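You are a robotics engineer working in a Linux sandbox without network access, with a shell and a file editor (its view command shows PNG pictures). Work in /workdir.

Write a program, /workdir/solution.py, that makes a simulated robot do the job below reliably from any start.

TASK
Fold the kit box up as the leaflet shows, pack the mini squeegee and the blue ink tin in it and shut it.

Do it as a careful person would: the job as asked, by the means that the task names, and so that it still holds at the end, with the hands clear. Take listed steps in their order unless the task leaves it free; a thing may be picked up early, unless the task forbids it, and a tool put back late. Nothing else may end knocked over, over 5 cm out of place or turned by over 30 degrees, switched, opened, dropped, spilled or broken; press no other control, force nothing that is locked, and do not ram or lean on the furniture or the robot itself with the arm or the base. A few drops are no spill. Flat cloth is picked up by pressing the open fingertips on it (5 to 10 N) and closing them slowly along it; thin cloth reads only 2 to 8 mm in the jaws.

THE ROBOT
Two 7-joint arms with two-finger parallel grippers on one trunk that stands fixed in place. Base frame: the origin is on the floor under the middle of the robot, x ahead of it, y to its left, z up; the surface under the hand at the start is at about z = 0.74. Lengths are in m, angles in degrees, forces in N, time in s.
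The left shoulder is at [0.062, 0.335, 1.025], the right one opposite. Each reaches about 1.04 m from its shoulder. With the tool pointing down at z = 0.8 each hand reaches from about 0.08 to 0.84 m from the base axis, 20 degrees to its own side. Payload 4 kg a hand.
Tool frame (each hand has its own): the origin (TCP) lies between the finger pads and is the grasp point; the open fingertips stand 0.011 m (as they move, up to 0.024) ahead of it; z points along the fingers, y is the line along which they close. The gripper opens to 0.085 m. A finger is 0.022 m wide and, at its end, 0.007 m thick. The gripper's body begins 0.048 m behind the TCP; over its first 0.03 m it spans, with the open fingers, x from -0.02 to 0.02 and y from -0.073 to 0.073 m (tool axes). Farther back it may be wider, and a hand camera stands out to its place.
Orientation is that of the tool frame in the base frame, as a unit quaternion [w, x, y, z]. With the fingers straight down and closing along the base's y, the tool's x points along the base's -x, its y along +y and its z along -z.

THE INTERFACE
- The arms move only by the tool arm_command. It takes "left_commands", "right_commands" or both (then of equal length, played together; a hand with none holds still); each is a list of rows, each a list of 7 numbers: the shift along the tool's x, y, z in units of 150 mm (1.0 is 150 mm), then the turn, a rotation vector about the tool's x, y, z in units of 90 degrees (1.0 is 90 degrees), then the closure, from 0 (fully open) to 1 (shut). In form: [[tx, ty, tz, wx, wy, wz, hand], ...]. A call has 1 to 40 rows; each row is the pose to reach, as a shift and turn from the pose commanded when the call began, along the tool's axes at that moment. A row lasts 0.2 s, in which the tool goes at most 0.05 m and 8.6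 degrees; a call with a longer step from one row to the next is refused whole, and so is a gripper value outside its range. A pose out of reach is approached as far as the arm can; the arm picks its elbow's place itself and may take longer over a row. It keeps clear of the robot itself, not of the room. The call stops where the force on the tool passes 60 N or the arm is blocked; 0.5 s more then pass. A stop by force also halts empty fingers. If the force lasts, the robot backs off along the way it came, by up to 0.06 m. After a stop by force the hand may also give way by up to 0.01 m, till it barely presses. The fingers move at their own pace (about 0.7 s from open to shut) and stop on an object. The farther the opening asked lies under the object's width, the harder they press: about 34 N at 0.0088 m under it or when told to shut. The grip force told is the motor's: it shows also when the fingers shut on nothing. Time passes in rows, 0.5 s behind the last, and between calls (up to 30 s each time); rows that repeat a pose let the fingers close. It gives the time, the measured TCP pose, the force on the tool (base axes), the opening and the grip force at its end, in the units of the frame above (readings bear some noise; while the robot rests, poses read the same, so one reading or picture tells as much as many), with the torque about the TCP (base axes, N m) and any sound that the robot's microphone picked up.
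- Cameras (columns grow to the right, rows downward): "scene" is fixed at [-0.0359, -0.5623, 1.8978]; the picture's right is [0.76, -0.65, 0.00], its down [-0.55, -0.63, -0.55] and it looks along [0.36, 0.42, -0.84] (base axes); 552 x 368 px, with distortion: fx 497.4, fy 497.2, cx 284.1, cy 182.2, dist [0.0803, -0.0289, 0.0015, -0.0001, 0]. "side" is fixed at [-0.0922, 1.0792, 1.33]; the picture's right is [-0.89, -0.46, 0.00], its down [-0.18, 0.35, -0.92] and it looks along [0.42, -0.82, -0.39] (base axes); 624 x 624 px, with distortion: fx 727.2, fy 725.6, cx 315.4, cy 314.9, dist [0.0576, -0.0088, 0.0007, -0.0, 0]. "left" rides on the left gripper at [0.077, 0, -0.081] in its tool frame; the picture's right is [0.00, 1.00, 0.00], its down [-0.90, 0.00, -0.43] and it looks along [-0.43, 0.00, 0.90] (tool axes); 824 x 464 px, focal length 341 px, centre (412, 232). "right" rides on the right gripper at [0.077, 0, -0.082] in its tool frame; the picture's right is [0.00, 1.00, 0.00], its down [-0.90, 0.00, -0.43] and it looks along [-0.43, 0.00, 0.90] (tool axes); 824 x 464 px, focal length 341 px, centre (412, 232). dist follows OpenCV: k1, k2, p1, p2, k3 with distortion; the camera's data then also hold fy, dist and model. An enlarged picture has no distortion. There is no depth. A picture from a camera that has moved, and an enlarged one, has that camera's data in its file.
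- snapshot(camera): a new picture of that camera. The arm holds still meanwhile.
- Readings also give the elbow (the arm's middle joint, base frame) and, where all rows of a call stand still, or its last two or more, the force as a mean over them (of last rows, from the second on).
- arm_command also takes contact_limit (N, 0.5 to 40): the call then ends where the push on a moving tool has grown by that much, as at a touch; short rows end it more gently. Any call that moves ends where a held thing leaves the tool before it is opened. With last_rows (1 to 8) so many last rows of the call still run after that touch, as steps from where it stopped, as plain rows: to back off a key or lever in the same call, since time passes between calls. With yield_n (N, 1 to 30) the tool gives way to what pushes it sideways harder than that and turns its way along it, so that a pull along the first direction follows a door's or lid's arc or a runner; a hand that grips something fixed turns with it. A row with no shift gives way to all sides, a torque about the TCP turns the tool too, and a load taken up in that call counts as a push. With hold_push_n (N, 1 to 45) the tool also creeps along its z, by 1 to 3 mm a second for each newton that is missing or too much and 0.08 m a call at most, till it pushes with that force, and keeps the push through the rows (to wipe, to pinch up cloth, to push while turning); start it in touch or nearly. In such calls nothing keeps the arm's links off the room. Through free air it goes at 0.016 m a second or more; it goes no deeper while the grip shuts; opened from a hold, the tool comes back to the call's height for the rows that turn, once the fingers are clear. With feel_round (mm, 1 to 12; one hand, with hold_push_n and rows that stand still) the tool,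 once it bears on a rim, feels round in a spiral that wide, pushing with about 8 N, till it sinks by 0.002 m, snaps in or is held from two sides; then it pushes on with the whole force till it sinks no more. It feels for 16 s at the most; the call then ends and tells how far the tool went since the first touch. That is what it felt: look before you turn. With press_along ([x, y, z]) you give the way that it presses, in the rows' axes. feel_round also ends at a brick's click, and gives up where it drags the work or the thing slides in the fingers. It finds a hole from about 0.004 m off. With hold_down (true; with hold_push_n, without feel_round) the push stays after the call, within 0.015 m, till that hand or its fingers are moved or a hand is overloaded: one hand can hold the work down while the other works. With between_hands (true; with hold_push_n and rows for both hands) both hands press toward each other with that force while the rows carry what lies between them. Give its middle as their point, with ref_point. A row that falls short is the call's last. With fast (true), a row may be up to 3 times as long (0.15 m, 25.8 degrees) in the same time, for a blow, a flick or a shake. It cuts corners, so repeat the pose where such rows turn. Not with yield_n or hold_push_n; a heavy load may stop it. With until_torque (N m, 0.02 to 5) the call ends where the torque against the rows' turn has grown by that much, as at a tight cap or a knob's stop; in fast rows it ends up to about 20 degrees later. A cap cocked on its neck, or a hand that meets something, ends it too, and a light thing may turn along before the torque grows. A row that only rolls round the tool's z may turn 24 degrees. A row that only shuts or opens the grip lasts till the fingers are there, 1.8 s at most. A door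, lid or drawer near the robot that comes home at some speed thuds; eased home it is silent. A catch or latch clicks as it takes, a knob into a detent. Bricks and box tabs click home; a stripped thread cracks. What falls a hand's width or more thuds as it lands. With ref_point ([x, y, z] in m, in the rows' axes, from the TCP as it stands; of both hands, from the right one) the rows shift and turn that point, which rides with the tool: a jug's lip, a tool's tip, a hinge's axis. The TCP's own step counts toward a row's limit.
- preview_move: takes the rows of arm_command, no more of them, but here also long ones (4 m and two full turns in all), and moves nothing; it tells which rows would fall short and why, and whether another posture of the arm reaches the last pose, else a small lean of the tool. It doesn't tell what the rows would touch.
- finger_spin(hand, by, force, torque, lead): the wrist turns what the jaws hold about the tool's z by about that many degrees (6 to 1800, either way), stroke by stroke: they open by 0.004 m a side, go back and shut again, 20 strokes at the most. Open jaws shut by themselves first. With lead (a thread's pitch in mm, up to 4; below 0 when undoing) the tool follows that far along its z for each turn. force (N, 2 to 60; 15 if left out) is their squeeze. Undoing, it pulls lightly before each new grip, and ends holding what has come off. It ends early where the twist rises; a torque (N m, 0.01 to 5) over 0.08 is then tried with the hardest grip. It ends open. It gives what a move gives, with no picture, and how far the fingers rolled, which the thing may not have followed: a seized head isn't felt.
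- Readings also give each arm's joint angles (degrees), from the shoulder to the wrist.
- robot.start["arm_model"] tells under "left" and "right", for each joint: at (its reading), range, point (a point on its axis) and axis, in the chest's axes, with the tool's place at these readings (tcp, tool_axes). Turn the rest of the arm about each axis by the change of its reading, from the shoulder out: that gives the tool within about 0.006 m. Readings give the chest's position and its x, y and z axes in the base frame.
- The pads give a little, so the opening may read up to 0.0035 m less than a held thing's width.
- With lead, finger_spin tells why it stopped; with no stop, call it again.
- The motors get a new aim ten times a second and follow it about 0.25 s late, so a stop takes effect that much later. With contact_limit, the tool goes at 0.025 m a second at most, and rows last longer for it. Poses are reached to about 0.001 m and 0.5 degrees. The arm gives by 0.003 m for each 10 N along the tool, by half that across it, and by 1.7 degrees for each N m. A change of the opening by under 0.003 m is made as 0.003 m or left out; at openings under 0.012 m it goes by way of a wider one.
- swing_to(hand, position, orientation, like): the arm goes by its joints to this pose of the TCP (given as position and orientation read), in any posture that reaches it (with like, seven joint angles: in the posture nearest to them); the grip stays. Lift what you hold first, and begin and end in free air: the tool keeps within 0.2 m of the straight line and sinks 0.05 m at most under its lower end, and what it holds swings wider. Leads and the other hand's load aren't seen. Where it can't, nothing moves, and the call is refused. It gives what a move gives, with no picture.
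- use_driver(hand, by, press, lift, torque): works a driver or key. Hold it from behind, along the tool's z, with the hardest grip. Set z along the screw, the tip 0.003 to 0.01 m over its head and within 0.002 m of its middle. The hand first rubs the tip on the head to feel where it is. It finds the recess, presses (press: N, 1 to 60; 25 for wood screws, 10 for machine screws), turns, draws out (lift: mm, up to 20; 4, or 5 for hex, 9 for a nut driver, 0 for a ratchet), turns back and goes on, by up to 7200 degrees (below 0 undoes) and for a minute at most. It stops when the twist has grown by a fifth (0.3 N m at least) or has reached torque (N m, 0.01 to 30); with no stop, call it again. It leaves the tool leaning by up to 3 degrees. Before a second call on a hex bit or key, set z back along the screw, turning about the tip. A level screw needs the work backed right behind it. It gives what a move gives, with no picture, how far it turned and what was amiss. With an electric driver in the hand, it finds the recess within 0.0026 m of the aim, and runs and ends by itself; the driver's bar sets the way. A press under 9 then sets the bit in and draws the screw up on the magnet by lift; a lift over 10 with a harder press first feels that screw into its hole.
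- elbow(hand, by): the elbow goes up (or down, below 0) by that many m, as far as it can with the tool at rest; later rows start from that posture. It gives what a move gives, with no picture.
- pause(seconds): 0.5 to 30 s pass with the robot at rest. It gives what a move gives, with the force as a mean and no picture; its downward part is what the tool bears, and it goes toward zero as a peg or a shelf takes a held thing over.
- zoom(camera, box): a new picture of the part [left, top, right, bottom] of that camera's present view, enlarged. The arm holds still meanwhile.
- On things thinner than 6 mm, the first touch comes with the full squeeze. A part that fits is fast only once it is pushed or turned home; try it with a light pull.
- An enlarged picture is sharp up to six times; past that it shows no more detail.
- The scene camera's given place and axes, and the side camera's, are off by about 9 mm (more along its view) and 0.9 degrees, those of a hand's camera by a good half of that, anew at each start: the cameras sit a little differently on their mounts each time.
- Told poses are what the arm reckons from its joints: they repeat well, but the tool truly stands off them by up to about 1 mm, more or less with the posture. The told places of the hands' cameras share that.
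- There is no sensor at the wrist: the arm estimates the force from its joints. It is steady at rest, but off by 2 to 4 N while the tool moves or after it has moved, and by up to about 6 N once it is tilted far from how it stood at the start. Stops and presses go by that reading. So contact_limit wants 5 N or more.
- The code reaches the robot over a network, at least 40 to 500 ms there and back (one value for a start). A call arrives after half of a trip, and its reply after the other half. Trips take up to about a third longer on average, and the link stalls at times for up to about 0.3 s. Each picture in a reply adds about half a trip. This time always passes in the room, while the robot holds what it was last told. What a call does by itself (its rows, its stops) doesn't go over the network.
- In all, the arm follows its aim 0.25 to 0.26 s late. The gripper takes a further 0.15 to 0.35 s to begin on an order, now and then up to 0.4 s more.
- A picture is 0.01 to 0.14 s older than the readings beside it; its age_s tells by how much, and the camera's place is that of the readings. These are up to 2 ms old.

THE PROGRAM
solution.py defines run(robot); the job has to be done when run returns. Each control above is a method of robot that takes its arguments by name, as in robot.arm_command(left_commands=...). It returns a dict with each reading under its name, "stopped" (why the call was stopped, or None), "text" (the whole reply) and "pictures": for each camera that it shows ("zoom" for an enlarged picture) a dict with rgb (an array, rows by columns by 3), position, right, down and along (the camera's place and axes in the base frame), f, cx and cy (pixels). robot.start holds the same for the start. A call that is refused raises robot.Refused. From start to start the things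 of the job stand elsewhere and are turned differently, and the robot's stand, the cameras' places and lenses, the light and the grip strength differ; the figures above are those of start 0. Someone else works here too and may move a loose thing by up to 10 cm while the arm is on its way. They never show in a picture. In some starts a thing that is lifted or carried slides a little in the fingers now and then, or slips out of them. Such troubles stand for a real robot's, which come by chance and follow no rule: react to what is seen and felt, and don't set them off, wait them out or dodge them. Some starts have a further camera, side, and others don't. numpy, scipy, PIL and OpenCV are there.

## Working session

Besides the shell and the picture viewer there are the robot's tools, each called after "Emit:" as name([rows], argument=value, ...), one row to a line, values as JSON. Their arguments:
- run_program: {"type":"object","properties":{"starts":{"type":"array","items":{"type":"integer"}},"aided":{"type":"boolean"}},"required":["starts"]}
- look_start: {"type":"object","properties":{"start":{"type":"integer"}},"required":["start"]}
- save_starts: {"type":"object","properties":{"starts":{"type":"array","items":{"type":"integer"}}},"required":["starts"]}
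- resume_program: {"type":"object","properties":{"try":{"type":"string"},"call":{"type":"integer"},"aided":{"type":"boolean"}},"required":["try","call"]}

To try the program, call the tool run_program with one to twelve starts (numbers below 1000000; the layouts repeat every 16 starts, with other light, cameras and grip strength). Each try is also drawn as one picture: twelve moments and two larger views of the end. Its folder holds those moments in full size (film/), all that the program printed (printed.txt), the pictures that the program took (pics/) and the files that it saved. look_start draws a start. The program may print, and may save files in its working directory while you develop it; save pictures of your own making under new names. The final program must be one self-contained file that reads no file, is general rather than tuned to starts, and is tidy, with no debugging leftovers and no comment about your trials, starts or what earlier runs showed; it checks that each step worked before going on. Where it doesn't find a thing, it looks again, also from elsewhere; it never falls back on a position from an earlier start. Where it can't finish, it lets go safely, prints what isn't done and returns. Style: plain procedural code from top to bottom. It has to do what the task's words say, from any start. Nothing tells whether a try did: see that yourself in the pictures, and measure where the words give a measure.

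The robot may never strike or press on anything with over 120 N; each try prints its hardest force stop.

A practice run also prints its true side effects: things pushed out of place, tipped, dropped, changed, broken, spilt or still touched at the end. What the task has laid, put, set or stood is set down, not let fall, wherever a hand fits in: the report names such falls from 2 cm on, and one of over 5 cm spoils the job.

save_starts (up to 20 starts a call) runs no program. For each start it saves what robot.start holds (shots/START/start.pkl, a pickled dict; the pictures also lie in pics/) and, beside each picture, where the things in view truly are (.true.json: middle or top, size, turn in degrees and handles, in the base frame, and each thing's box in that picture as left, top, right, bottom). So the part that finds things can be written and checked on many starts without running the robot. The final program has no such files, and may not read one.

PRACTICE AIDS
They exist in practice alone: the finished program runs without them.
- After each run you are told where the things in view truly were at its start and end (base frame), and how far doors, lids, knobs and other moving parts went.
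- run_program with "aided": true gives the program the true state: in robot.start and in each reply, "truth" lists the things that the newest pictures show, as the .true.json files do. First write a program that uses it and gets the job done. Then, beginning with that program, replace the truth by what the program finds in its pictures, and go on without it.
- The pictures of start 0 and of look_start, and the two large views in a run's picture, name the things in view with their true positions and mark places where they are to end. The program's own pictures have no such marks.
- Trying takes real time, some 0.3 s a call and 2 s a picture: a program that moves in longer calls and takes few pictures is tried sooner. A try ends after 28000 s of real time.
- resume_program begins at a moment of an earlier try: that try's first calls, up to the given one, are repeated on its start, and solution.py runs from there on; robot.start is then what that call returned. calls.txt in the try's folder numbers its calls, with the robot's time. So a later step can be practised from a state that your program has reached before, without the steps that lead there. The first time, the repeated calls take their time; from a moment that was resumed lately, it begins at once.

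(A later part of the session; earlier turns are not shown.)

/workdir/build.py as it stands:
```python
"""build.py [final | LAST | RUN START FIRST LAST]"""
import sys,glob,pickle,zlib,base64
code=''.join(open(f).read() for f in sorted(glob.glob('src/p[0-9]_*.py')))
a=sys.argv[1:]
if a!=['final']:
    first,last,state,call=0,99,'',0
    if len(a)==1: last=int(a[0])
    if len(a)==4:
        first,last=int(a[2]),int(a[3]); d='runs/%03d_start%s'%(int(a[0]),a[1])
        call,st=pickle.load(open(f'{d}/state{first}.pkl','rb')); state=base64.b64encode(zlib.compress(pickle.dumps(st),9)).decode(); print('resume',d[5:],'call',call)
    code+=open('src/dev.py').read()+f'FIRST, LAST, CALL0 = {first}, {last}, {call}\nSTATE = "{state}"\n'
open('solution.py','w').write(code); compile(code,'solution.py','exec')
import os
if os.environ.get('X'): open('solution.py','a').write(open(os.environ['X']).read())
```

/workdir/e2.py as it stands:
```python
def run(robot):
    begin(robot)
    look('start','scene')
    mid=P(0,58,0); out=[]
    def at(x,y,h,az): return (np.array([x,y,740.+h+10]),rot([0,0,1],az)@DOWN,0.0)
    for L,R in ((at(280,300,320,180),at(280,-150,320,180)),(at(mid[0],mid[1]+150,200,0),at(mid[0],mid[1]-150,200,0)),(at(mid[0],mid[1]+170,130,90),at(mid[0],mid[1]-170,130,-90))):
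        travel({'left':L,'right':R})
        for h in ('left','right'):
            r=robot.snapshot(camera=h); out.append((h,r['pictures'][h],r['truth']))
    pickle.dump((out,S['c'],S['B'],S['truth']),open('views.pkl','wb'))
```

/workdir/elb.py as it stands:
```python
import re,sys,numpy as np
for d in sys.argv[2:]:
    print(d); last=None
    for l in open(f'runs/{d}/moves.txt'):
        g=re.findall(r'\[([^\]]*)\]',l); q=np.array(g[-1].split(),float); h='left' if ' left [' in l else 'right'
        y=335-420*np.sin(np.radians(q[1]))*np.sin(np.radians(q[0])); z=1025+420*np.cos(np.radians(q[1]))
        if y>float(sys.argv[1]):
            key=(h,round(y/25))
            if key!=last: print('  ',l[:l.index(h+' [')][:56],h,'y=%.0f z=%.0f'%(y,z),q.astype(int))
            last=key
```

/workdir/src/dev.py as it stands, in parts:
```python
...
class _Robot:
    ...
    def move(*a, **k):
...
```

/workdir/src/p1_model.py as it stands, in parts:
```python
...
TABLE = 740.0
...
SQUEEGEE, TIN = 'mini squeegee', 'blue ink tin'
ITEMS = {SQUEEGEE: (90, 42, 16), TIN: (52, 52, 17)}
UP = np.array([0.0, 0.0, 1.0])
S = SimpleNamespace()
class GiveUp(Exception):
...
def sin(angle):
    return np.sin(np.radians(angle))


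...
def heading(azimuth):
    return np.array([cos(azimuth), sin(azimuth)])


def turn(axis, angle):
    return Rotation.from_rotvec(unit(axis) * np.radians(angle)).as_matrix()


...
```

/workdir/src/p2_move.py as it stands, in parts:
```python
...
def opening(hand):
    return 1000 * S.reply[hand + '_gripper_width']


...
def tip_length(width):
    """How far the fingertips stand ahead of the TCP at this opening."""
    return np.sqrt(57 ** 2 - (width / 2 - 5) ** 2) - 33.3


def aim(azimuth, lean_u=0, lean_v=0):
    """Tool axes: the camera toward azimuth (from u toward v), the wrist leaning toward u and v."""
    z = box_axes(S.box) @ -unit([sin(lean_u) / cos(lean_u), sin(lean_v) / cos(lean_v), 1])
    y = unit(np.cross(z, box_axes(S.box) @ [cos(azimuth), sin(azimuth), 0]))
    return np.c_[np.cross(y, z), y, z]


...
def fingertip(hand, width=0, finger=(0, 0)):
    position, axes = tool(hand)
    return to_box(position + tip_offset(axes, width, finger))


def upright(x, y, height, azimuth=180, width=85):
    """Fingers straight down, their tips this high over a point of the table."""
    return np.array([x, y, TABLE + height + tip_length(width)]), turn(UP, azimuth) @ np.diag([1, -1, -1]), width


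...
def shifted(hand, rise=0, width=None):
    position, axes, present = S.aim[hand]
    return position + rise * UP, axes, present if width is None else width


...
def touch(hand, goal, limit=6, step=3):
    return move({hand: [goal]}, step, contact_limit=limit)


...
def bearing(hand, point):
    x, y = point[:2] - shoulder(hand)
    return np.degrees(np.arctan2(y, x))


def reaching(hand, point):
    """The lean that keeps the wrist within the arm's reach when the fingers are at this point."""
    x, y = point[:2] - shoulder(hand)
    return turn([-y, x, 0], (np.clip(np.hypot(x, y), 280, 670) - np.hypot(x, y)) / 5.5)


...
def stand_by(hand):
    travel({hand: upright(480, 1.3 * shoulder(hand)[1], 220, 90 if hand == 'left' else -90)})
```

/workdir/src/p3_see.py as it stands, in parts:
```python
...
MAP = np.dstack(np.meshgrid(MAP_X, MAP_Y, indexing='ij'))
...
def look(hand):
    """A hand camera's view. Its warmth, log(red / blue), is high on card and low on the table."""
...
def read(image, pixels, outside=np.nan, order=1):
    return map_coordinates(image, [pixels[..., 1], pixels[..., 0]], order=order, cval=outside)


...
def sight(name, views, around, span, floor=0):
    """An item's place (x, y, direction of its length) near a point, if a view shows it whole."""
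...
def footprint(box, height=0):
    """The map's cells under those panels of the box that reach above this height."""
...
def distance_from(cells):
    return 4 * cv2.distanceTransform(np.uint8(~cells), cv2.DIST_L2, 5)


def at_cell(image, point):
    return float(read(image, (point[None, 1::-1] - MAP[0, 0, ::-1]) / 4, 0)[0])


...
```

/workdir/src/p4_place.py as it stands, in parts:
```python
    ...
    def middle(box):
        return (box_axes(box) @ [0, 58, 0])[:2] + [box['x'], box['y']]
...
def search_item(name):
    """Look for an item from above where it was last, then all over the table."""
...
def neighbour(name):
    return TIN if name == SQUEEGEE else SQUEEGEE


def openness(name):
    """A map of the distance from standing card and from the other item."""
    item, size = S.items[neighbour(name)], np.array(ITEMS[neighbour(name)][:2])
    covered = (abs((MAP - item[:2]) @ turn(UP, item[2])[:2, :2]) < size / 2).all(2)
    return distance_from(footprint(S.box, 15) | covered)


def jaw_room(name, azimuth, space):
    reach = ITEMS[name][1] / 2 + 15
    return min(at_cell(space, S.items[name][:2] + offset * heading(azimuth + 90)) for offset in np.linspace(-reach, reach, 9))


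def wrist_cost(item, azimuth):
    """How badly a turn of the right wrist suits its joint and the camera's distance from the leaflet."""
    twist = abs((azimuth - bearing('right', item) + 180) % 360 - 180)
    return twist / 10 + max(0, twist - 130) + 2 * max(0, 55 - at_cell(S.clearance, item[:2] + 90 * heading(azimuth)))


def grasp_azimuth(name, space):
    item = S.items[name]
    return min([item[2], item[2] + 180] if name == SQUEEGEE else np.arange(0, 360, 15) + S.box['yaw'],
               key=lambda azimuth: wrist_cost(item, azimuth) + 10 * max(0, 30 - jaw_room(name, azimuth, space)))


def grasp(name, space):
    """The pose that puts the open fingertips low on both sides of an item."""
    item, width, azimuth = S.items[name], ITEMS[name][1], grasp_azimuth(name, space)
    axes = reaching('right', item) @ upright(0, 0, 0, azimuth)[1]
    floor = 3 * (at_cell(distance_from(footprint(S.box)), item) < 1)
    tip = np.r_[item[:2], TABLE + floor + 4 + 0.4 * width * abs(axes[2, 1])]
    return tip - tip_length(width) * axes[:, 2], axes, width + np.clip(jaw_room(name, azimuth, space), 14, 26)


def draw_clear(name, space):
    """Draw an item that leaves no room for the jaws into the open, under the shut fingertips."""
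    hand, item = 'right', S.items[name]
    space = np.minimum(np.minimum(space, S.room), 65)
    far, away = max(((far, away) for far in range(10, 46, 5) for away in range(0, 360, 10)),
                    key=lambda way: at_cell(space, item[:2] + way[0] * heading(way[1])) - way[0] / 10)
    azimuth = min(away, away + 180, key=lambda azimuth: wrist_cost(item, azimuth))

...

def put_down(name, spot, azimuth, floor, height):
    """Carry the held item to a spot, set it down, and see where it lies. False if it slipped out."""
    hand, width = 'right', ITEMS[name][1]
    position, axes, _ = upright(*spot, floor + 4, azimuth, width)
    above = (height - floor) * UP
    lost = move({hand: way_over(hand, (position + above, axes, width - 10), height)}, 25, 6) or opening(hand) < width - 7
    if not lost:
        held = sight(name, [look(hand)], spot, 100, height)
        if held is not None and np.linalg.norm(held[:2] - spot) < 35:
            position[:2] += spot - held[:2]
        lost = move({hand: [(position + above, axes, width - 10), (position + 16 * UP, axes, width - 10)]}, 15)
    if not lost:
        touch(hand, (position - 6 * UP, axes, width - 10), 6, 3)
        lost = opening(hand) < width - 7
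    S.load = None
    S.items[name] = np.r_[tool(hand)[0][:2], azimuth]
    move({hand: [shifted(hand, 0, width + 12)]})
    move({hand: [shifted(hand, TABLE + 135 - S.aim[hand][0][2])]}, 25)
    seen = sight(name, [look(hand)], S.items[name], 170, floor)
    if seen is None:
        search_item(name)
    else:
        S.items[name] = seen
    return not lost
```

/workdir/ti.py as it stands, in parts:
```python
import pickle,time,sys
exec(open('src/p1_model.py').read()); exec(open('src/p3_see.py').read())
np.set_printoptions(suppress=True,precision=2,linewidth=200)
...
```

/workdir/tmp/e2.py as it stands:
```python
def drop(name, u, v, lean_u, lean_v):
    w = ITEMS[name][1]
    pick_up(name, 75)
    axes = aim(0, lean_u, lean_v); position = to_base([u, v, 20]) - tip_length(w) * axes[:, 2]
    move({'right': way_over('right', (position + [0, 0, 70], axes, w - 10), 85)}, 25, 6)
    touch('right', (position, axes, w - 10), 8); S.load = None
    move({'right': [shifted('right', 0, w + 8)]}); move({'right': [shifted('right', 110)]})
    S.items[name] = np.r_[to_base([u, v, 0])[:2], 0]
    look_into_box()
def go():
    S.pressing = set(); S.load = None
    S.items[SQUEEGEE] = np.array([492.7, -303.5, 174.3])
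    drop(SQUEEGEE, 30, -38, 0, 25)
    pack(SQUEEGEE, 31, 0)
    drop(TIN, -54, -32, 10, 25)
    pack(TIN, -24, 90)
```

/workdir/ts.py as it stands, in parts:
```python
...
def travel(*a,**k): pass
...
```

View /workdir/tmp/a.png

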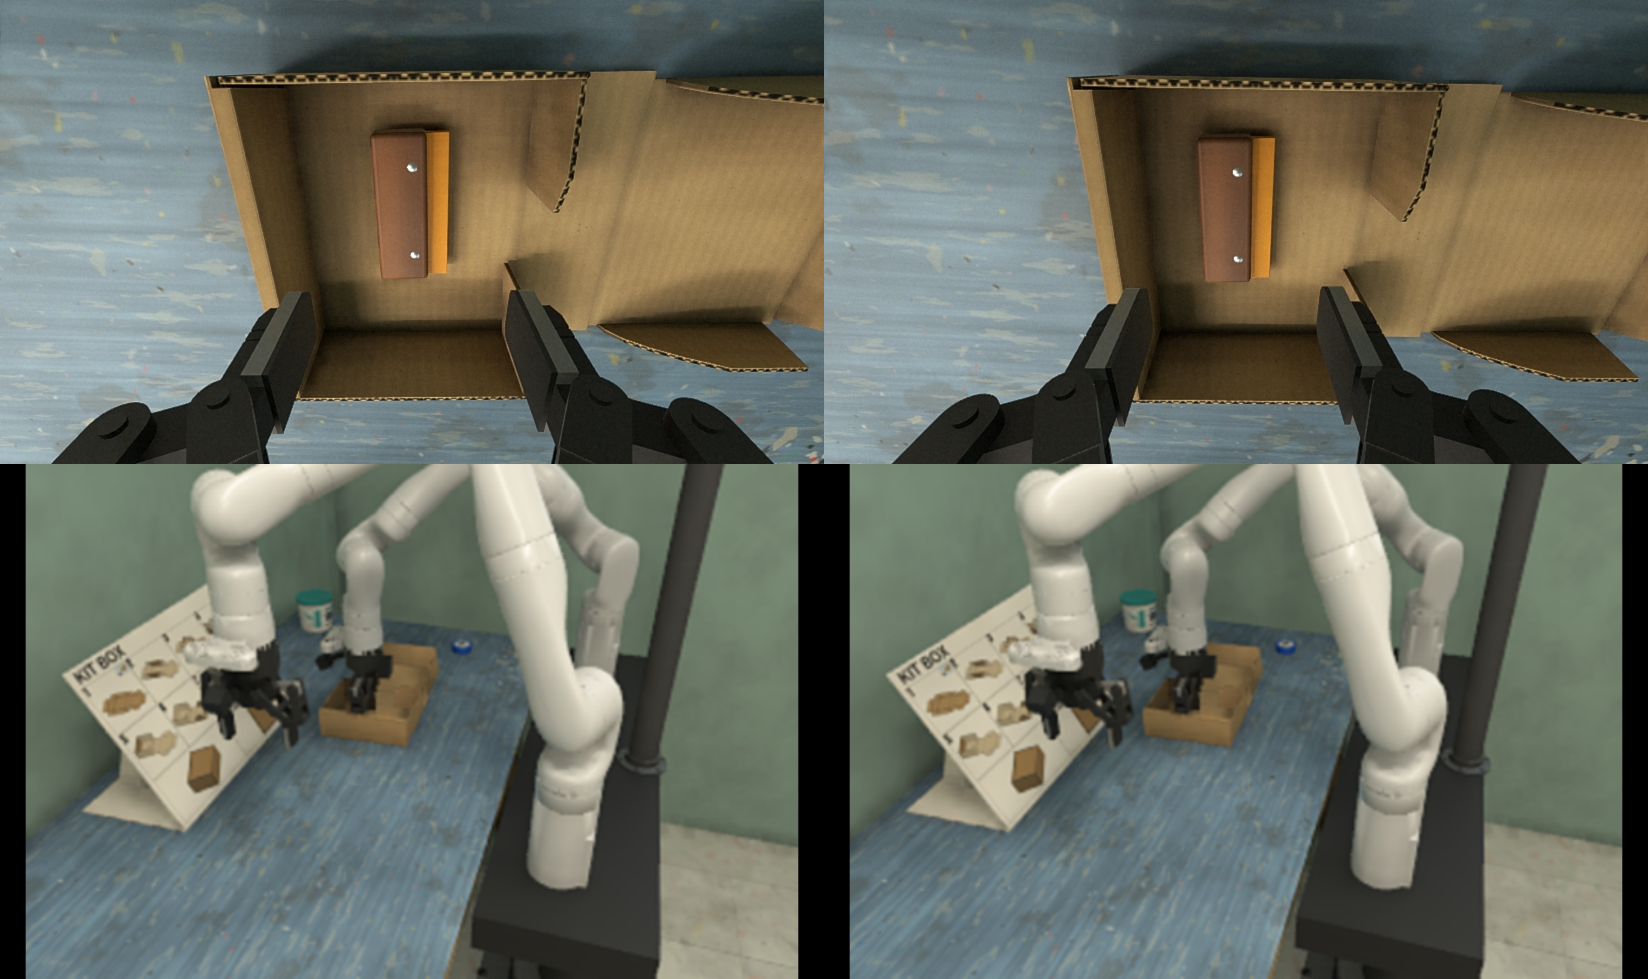

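```bash
cd /workdir && python3 - <<'E'
import re
p='src/p3_see.py'; s=open(p).read()
s=s.replace('''def at_cell(image, point):
    return float(read(image, (point[None, 1::-1] - MAP[0, 0, ::-1]) / 4, 0)[0])
''','''def at_cell(image, points):
    """A map's value at a point, or its least value at several."""
    return read(image, (np.atleast_2d(points)[:, 1::-1] - MAP[0, 0, ::-1]) / 4, 0).min()
''')
open(p,'w').write(s)
p='src/p4_place.py'; s=open(p).read()
a=s.index('def openness(name):'); b=s.index('def put_down(')
new='''def openness(name):
    """Maps of the distance from standing card and from the other item."""
    item, size = S.items[neighbour(name)], np.array(ITEMS[neighbour(name)][:2])
    covered = (abs((MAP - item[:2]) @ turn(UP, item[2])[:2, :2]) < size / 2).all(2)
    return distance_from(footprint(S.box, 15)), distance_from(covered)


def jaw_room(name, middle, azimuth, spaces):
    """The room round the jaws; the box's walls stand high enough to meet the wider knuckles."""
    line = np.outer(np.linspace(-1, 1, 13), heading(azimuth + 90))
    return min(at_cell(space, middle[:2] + (ITEMS[name][1] / 2 + reach) * line) for space, reach in zip(spaces, (26, 15)))


def wrist_cost(item, azimuth):
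    """How badly a turn of the right wrist suits its joint and the camera's distance from the leaflet."""
    twist = abs((azimuth - bearing('right', item) + 180) % 360 - 180)
    return twist / 10 + max(0, twist - 130) + 2 * max(0, 55 - at_cell(S.clearance, item[:2] + 90 * heading(azimuth)))


def grasp_azimuths(name):
    return S.items[name][2] + np.array([0, 180]) if name == SQUEEGEE else S.box['yaw'] + np.arange(0, 360, 15)


def grasp(name, spaces):
    """The pose that puts the open fingertips low on both sides of an item, and the room that they have."""
    item, width = S.items[name], ITEMS[name][1]
    rooms = {azimuth: jaw_room(name, item, azimuth, spaces) for azimuth in grasp_azimuths(name)}
    azimuth = min(rooms, key=lambda azimuth: wrist_cost(item, azimuth) + 10 * max(0, 30 - rooms[azimuth]))
    axes = reaching('right', item) @ upright(0, 0, 0, azimuth)[1]
    floor = 3 * (at_cell(distance_from(footprint(S.box)), item) < 1)
    tip = np.r_[item[:2], TABLE + floor + 4 + 0.4 * width * abs(axes[2, 1])]
    return tip - tip_length(width) * axes[:, 2], axes, width + np.clip(rooms[azimuth], 14, 26), rooms[azimuth]


def draw_clear(name, spaces):
    """Draw an item that leaves no room for the jaws into the open, under the shut fingertips."""
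    hand, item = 'right', S.items[name]

    def merit(way):
        spot = item[:2] + way[0] * heading(way[1])
        gap = min(at_cell(space, spot) for space in (*spaces, S.room)) - ITEMS[name][1] / 2
        room = max(jaw_room(name, spot, azimuth, spaces) for azimuth in grasp_azimuths(name))
        return min(room, 3 * gap, 26) - way[0] / 10

    def at(distance, height):
        return upright(*(item[:2] + (7 + distance) * heading(away)), height, azimuth, 0)

    far, away = max(((far, away) for far in range(10, 56, 5) for away in range(0, 360, 10)), key=merit)
    azimuth = min(away, away + 180, key=lambda azimuth: wrist_cost(item, azimuth))
    travel({hand: at(0, 60)})
    touch(hand, at(0, 8), 6, 4)
    height = fingertip(hand)[2]
    move({hand: [at(0, height)] * 3 + [at(far + 2, height)]}, 4, hold_push_n=9)
    move({hand: [shifted(hand, 90)]})
    S.items[name] = item + np.r_[far * heading(away), 0]


def pick_up(name, lift):
    """Grip an item across its width with the right hand and raise it."""
    hand, width, spaces, blocked = 'right', ITEMS[name][1], openness(name), 0
    for _ in range(12):
        item = S.items[name]
        if np.linalg.norm(S.aim['left'][0][:2] - item[:2]) < 380:
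            stand_by('left')
        position, axes, wide, _ = grasp(name, spaces)
        travel({hand: (position + 90 * UP, axes, wide)})
        seen = sight(name, [look(hand)], item, 170)
        if seen is None:
            search_item(name)
            continue
        S.items[name] = seen
        if np.linalg.norm(seen[:2] - item[:2]) > 15 or name == SQUEEGEE and abs(sin(seen[2] - item[2])) > 0.2:
            continue
        position, axes, wide, room = grasp(name, spaces)
        if room < 14 or blocked > 1:
            draw_clear(name, spaces)
            blocked = 0
            continue
        travel({hand: (position + 22 * UP, axes, wide)}, 90)
        if touch(hand, (position, axes, wide), 8, 4):
            blocked += 1
        else:
            move({hand: [shifted(hand, 0, width - 10)]})
            S.load = name if abs(opening(hand) - width) < 7 else None
            if S.load and not move({hand: [shifted(hand, lift)]}, 20) and abs(opening(hand) - width) < 7:
                return
            S.load = None
        move({hand: [shifted(hand, 0, wide)]})
        move({hand: [shifted(hand, 90)]})
    raise GiveUp(f'the {name} does not stay in the jaws')


'''
s=s[:a]+new+s[b:]
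open(p,'w').write(s)
E
grep -n "at_cell" src/p*.py | cut -c1-170; python3 exp2.py 40 6 295 tmp/e2.py
```

```text
src/p3_see.py:221:def at_cell(image, points):
src/p4_place.py:80:            if at_cell(gap, S.items[name]) > radius + 18:
src/p4_place.py:152:    return min(at_cell(space, middle[:2] + (ITEMS[name][1] / 2 + reach) * line) for space, reach in zip(spaces, (26, 15)))
src/p4_place.py:158:    return twist / 10 + max(0, twist - 130) + 2 * max(0, 55 - at_cell(S.clearance, item[:2] + 90 * heading(azimuth)))
src/p4_place.py:171:    floor = 3 * (at_cell(distance_from(footprint(S.box)), item) < 1)
src/p4_place.py:182:        gap = min(at_cell(space, spot) for space in (*spaces, S.room)) - ITEMS[name][1] / 2
040_start6 295
```

Emit:
resume_program(try="040_start6", call=295, aided=true)

```text
start 6: the program ran to its end; ended at 827 s after 76 calls; force stops 0; side effects: none; picture: runs/045_start6/film.png
truly, at the start (base frame, m): kit box middle [0.435, 0.26, 0.741], turned 140.0 degrees; mini squeegee middle [0.245, -0.172, 0.748], turned -110.0 degrees; kit box inside top [0.434, 0.259, 0.743], turned 140.0 degrees; blue ink tin middle [0.381, -0.071, 0.748], turned 98.0 degrees; kit box inner wall middle [0.541, 0.387, 0.741], turned to -0.0 degrees (shut 90.0, open 0.0); kit box right front ear middle [0.409, 0.409, 0.741], turned to -0.0 degrees (shut 90.0, open 0.0); kit box wall top middle [0.521, 0.362, 0.741], turned to -0.0 degrees (shut 90.0, open 0.0); kit box front wall middle [0.5, 0.338, 0.741], turned to -0.0 degrees (shut 90.0, open 0.0); kit box right side middle [0.346, 0.335, 0.741], turned to -0.0 degrees (shut 90.0, open 0.0); kit box left lid wing middle [0.386, 0.041, 0.741], turned to 0.0 degrees (shut 90.0,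 open 0.0); kit box left front ear middle [0.586, 0.261, 0.741], turned to -0.0 degrees (shut 90.0, open 0.0); kit box left back ear middle [0.46, 0.111, 0.741], turned to 0.0 degrees (shut 90.0, open 0.0); kit box left side middle [0.523, 0.186, 0.741], turned to -0.0 degrees (shut 90.0, open 0.0); kit box right back ear middle [0.284, 0.26, 0.741], turned to 0.0 degrees (shut 90.0, open 0.0); box leaflet middle [0.744, 0.209, 0.873], turned -90.0 degrees; kit box back wall middle [0.37, 0.183, 0.741], turned to -0.0 degrees (shut 90.0, open 0.0)
truly, at the end (base frame, m): kit box middle [0.471, 0.013, 0.741], turned -177.0 degrees; mini squeegee middle [0.474, -0.018, 0.751], turned -177.0 degrees; kit box inside top [0.471, 0.011, 0.743], turned -177.0 degrees; blue ink tin middle [0.47, 0.04, 0.751], turned 64.0 degrees; kit box lid middle [0.481, -0.183, 0.742], turned to -0.0 degrees (shut 90.0, open 0.0); kit box right lid wing middle [0.402, -0.19, 0.763], turned to 98.1 degrees (shut 90.0, open 0.0); kit box left lid wing middle [0.559, -0.183, 0.763], turned to 100.2 degrees (shut 90.0, open 0.0); kit box back wall middle [0.476, -0.088, 0.742], turned to 0.0 degrees (shut 90.0, open 0.0); kit box left back ear middle [0.532, -0.054, 0.77], turned to 87.2 degrees (shut 90.0, open 0.0); kit box lid flap middle [0.484, -0.263, 0.762], turned to 56.8 degrees (shut 90.0, open 0.0); kit box right back ear middle [0.417, -0.056, 0.77], turned to 94.5 degrees (shut 90.0, open 0.0); kit box right side middle [0.385, 0.009, 0.771], turned to 90.0 degrees (shut 90.0, open 0.0); kit box left side middle [0.558, 0.017, 0.771], turned to 90.0 degrees (shut 90.0, open 0.0); kit box wall top middle [0.468, 0.081, 0.799], turned to 91.0 degrees (shut 90.0, open 0.0); kit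 box inner wall middle [0.468, 0.077, 0.771], turned to 88.3 degrees (shut 90.0, open 0.0); kit box front wall middle [0.468, 0.084, 0.771], turned to 89.5 degrees (shut 90.0, open 0.0)
truly, parts that move: kit box inner wall turns from 90 (shut) to 0 (open) degrees: -0 at the start, -0 to 88.3 on the way, 88.3 at the end; kit box right front ear turns from 90 (shut) to 0 (open) degrees: -0 at the start, -0 to 89.6 on the way, 89.6 at the end; kit box wall top turns from 90 (shut) to 0 (open) degrees: -0 at the start, -0 to 91 on the way, 91 at the end; kit box front wall turns from 90 (shut) to 0 (open) degrees: -0 at the start, -0 to 89.5 on the way, 89.5 at the end; kit box right side turns from 90 (shut) to 0 (open) degrees: -0 at the start, -0 to 90 on the way, 90 at the end; kit box left lid wing turns from 90 (shut) to 0 (open) degrees: 0 at the start, 0 to 100.3 on the way, 100.2 at the end; kit box left front ear turns from 90 (shut) to 0 (open) degrees: -0 at the start, -0 to 89.6 on the way, 89.6 at the end; kit box left back ear turns from 90 (shut) to 0 (open) degrees: 0 at the start, 0 to 87.2 on the way, 87.2 at the end
The box is folded, packed and shut.
```

```bash
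cd /workdir && cat runs/045_start6/log.txt | cut -c1-160; sed -n '18,200p' runs/045_start6/moves.txt | cut -c1-130 | sed 's/travel:307//' 
```

```text
297 t=676 sight gee pick_up [ 490.7 -307.     0. ] err [-1.3 -3.   7. ] z=8 tilt=0
303 t=692 sight gee pick_up [ 492.2 -351.6  172.3] err [-0.8  0.4 -0.7] z=8 tilt=0
314 t=716 look_into_box 111/0 (471.7 11.7 2.8) err 0.0 0.5 -0.1 front=88/90 top=90/91 inner=90/88 flap=61/57 s-=90/90 w-=99/98 e--=85/? e-+=88/94 s+=91/90 w+=10
316 t=719 sight gee pick_up [499.4  51.    2.9] err [-0.6  1.  -0.1] z=11 tilt=0
322 t=734 sight gee pick_up [471.2   2.7   3.4] err [-1.8  0.7  0.4] z=11 tilt=0
328 t=742 sight gee put_down [474.7 -19.8   5.9] err [-0.3  0.2  2.9] z=82 tilt=0
333 t=750 sight gee put_down [473.8 -18.9   3.3] err [-0.2  0.1  0.3] z=11 tilt=0
335 t=753 look_into_box 107/0 (471.9 11.7 2.8) err 0.2 0.7 -0.1
337 t=757 sight tin pick_up [ 378.4 -372.4    0. ] err [-1.6  0.6 -0. ] z=8 tilt=0
348 t=781 look_into_box 115/0 (471.4 13.3 2.6) err 0.0 0.7 -0.1
351 t=788 sight tin pick_up [416.9  35.    0. ] err [-0.1 -7.  -0. ] z=11 tilt=0
357 t=804 sight tin pick_up [469.4  39.5   0. ] err [ 0.4 -4.5 -0. ] z=11 tilt=0
363 t=813 sight tin put_down [470.3  39.3 135. ] err [ 0.3 -2.7  0. ] z=83 tilt=0
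368 t=820 sight tin put_down [470.3  38.   90. ] err [ 0.3 -2.   0. ] z=11 tilt=0
371 t=827 look_into_box 110/0 (471.5 13.7 2.6) err 0.1 1.1 -0.1
371 t=827 END clicks 2
317 722.4  draw_clear:752 pick_up:778 pack:1 right [ 25.4 -31.3  84.2] [-0.3 -0.1 -0.1] 0.0 [38 48 -6 75  5 57 16] 
318 725.6 touch:253 draw_clear:753 pick_up:778 pack:10 right [ 24.8 -31.3  42.7] [-1.1 -0.1  1.4] 0.0 [38 52 -6 77  6 52 16] stopp
319 729.8 draw_clear:755 pick_up:778 pack:1091 _go:136 right [-1.9 12.8 42.7] [ 1.7 -4.3  7.8] 0.0 [35 46 -6 90  6 44 17] 
320 731.2 draw_clear:756 pick_up:778 pack:1091 _go:136 right [ -3.9  14.4 126.6] [-0.3 -0.7  0.3] 0.0 [34 39 -7 85  5 56 17] 
321 734.0  pick_up:768 pack:1091 _go:1364 right [ -0.6   9.  118.3] [-0.5 -0.5  1. ] 68.4 [ 43  40   7  85  -5  56 -32] 
323 736.1  pick_up:781 pack:1091 _go:1364 right [-1.1 10.1 50.6] [-0.6  0.1  0.5] 68.4 [ 42  46   6  88  -6  46 -31] 
324 738.0 touch:253 pick_up:782 pack:1091 _go:1364 right [-1.5 10.4 27.8] [-0.5 -1.   1.6] 68.4 [ 42  48   6  89  -6  44 -30] 
325 739.4 pick_up:785 pack:1091 _go:1364 right [-1.2 10.3 28.9] [-1.1  0.1  3.7] 42.2 [ 42  48   6  89  -6  44 -30] 
326 741.0 pick_up:787 pack:1091 _go:1364 right [ -0.9   9.6 103.2] [-1.2  0.3  0.9] 42.2 [ 42  41   6  86  -5  54 -31] 
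327 742.5 put_down:800 pack:1092 _go:1364 right [ -0.5  31.7 100.3] [-0.6 -0.4  0.2] 42.2 [ 40  40   6  89  -5  52 -30] 
329 744.4 put_down:805 pack:1092 _go:1364 right [-1.8 31.5 43.6] [0.2 0.3 1.8] 42.2 [ 40  45   6  91  -6  44 -29] 
330 746.7 touch:253 put_down:807 pack:1092 _go:1364 right [-1.7 31.2 28.9] [-0.6  0.9  2.6] 42.2 [ 40  47   5  92  -6  42 -29] sto
331 747.9 put_down:811 pack:1092 _go:1364 right [-1.7 31.2 28.8] [-0.3  0.7  1.9] 54.0 [ 40  47   5  92  -6  42 -29] 
332 749.7 put_down:812 pack:1092 _go:1364 right [ -1.8  31.7 135.2] [-0.5 -0.5 -0.4] 54.0 [ 41  37   6  87  -5  56 -30] 
334 753.4  look_into_box:1085 pack:1093 _go: right [ -1.  170.7 139.4] [-0.9 -0.5  1.1] 84.7 [ 42  32  30 100 -19  53 -9
336 757.0  pick_up:768 drop:1346 _go:1364 right [-112.3  378.7  114. ] [-0.8 -0.3  1.7] 78.1 [  5  20  15 126  -9  35   
338 759.0  pick_up:781 drop:1346 _go:1364 right [-111.6  379.6   46.1] [-0.  -1.1  1.1] 78.1 [  0  30  10 130 -14  21  1
339 760.8 touch:253 pick_up:782 drop:1346 _go:1364 right [-112.1  379.3   23.4] [-1.1 -0.8  1.6] 78.1 [ -2  34   8 130 -15  16  11
340 762.2 pick_up:785 drop:1346 _go:1364 right [-112.   379.2   24.9] [-1.2 -0.4  2.2] 51.4 [ -2  33   8 130 -15  17  11] 
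341 763.6 pick_up:787 drop:1346 _go:1364 right [-112.4  379.3   99.9] [-1.  -0.2 -1.2] 51.4 [  5  22  16 127 -11  32   7] 
342 769.0 drop:1348 _go:1364 right [-51.5 -23.6 107.6] [-1.4  0.7  0.4] 51.4 [ 25  39  -6  99 -33  44  -2] 
343 773.7 touch:253 drop:1349 _go:1364 right [-51.2 -24.6  57. ] [-0.5  0.4 -0.3] 51.4 [ 24  44  -9 100 -34  38   2] stopped in ro
344 774.9 drop:1350 _go:1364 right [-50.8 -23.4  57. ] [-1.  -0.2  0.7] 59.9 [ 24  44  -9 100 -34  38   3] 
345 776.1 drop:1350 _go:1364 right [-51.1 -23.4 167.6] [ 0.  -0.6  0.4] 59.9 [ 26  33  -6  95 -30  52  -7] 
346 779.5  look_into_box:1085 drop:1352 _go: right [ -7.5 145.7 156. ] [-0.4 -0.7  0.5] 85.1 [ 41  30  26  98 -20  56 -8
347 780.9  look_into_box:1085 drop:1352 _go: right [ -0.5 171.3 139.8] [-1.1 -1.1  0.5] 85.1 [ 42  32  31 100 -20  53 -9
349 785.0  pick_up:768 pack:1091 _go:1364 right [-29.7  58.4 154.5] [-0.   0.3  0.4] 65.9 [ 39  31   5  93  -3  55 -19] 
350 788.0  pick_up:768 pack:1091 _go:1364 right [-54.3 -29.8 117.2] [-1.2 -0.3  0.9] 65.9 [ 37  40 -16  88  12  54  37] 
352 792.2  draw_clear:752 pick_up:778 pack:1 right [-46.7 -23.3  83.6] [-0.7 -0.7  0.6] 0.0 [ 49  41   6  90  -6  49 -40
353 795.3 touch:253 draw_clear:753 pick_up:778 pack:10 right [-46.9 -23.2  43.8] [-1.  -0.2  2. ] 0.0 [ 49  45   7  92  -7  44 -39
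354 799.1 draw_clear:755 pick_up:778 pack:1091 _go:136 right [  4.8 -23.2  43.7] [-5.5  0.8 11.2] 0.0 [ 45  49   7  83  -7  49 -36
355 800.4 draw_clear:756 pick_up:778 pack:1091 _go:136 right [  5.3 -21.6 128.2] [-1.  -0.4 -0.5] 0.0 [ 46  42   8  79  -6  60 -37
356 803.9  pick_up:768 pack:1091 _go:1364 right [ -3.6 -22.3 116.6] [-0.8 -0.8  0.3] 78.1 [ 33  44 -16  80  13  58  42] 
358 806.0  pick_up:781 pack:1091 _go:1364 right [ -0.4 -27.1  49.2] [-1.5  0.4  0.9] 78.1 [ 34  50 -14  82  14  51  40] 
359 807.8 touch:253 pick_up:782 pack:1091 _go:1364 right [ -0.6 -25.8  26.7] [-0.7 -0.6  1.8] 78.1 [ 34  52 -14  82  15  48  40] 
360 809.9 pick_up:785 pack:1091 _go:1364 right [ -0.8 -26.9  26.7] [-1.5 -0.7  0.1] 51.1 [ 34  52 -14  82  15  48  40] 
361 811.4 pick_up:787 pack:1091 _go:1364 right [ -0.6 -26.1 102. ] [-1.4 -0.7 -0.9] 51.1 [ 33  45 -16  80  13  57  41] 
362 813.0 put_down:800 pack:1092 _go:1364 right [  0.3 -24.3  98.7] [-0.5  0.6  0.3] 51.1 [ 33  46 -16  80  13  57  41] 
364 814.8 put_down:805 pack:1092 _go:1364 right [  0.4 -22.4  43.1] [-0.4  0.3  1.3] 51.1 [ 33  50 -15  82  15  50  40] 
365 817.1 touch:253 put_down:807 pack:1092 _go:1364 right [ -0.1 -22.2  26.7] [-1.   0.1  1.6] 51.1 [ 34  52 -14  83  15  48  40] 
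366 818.4 put_down:811 pack:1092 _go:1364 right [ -0.1 -22.2  26.7] [-0.9 -0.   1.1] 64.8 [ 34  52 -14  83  15  48  40] 
367 820.1 put_down:812 pack:1092 _go:1364 right [ -0.2 -22.3 134.7] [-0.1 -0.7 -0.1] 64.8 [ 32  43 -17  78  13  62  42] 
369 823.8  look_into_box:1085 pack:1093 _go: right [  0.2  86.1 154.3] [-0.6 -1.2  0.1] 85.1 [ 37  33   9  91  -5  57 -3
370 826.6  look_into_box:1085 pack:1093 _go: right [ -0.1 170.2 139.7] [-1.6 -1.   1.5] 85.1 [ 41  32  28 100 -18  53 -9
```

```bash
cd /workdir && python3 build.py 99 && cat show.sh
```

```text
#!/bin/bash
# show.sh RUN : short logs
for d in runs/$1_start*; do echo "== $d: $(tail -2 $d/printed.txt | cut -c1-150)"; cut -c1-200 $d/log.txt | sed 's/(1 is at the shoulder)//' | awk '/OOR/{n++; if(n>4) next} {print}' | grep -v " hold  \|STEP\|${2:-zzzz}"; python3 elb.py 520 ${d#runs/} | tail -n +2; done
```

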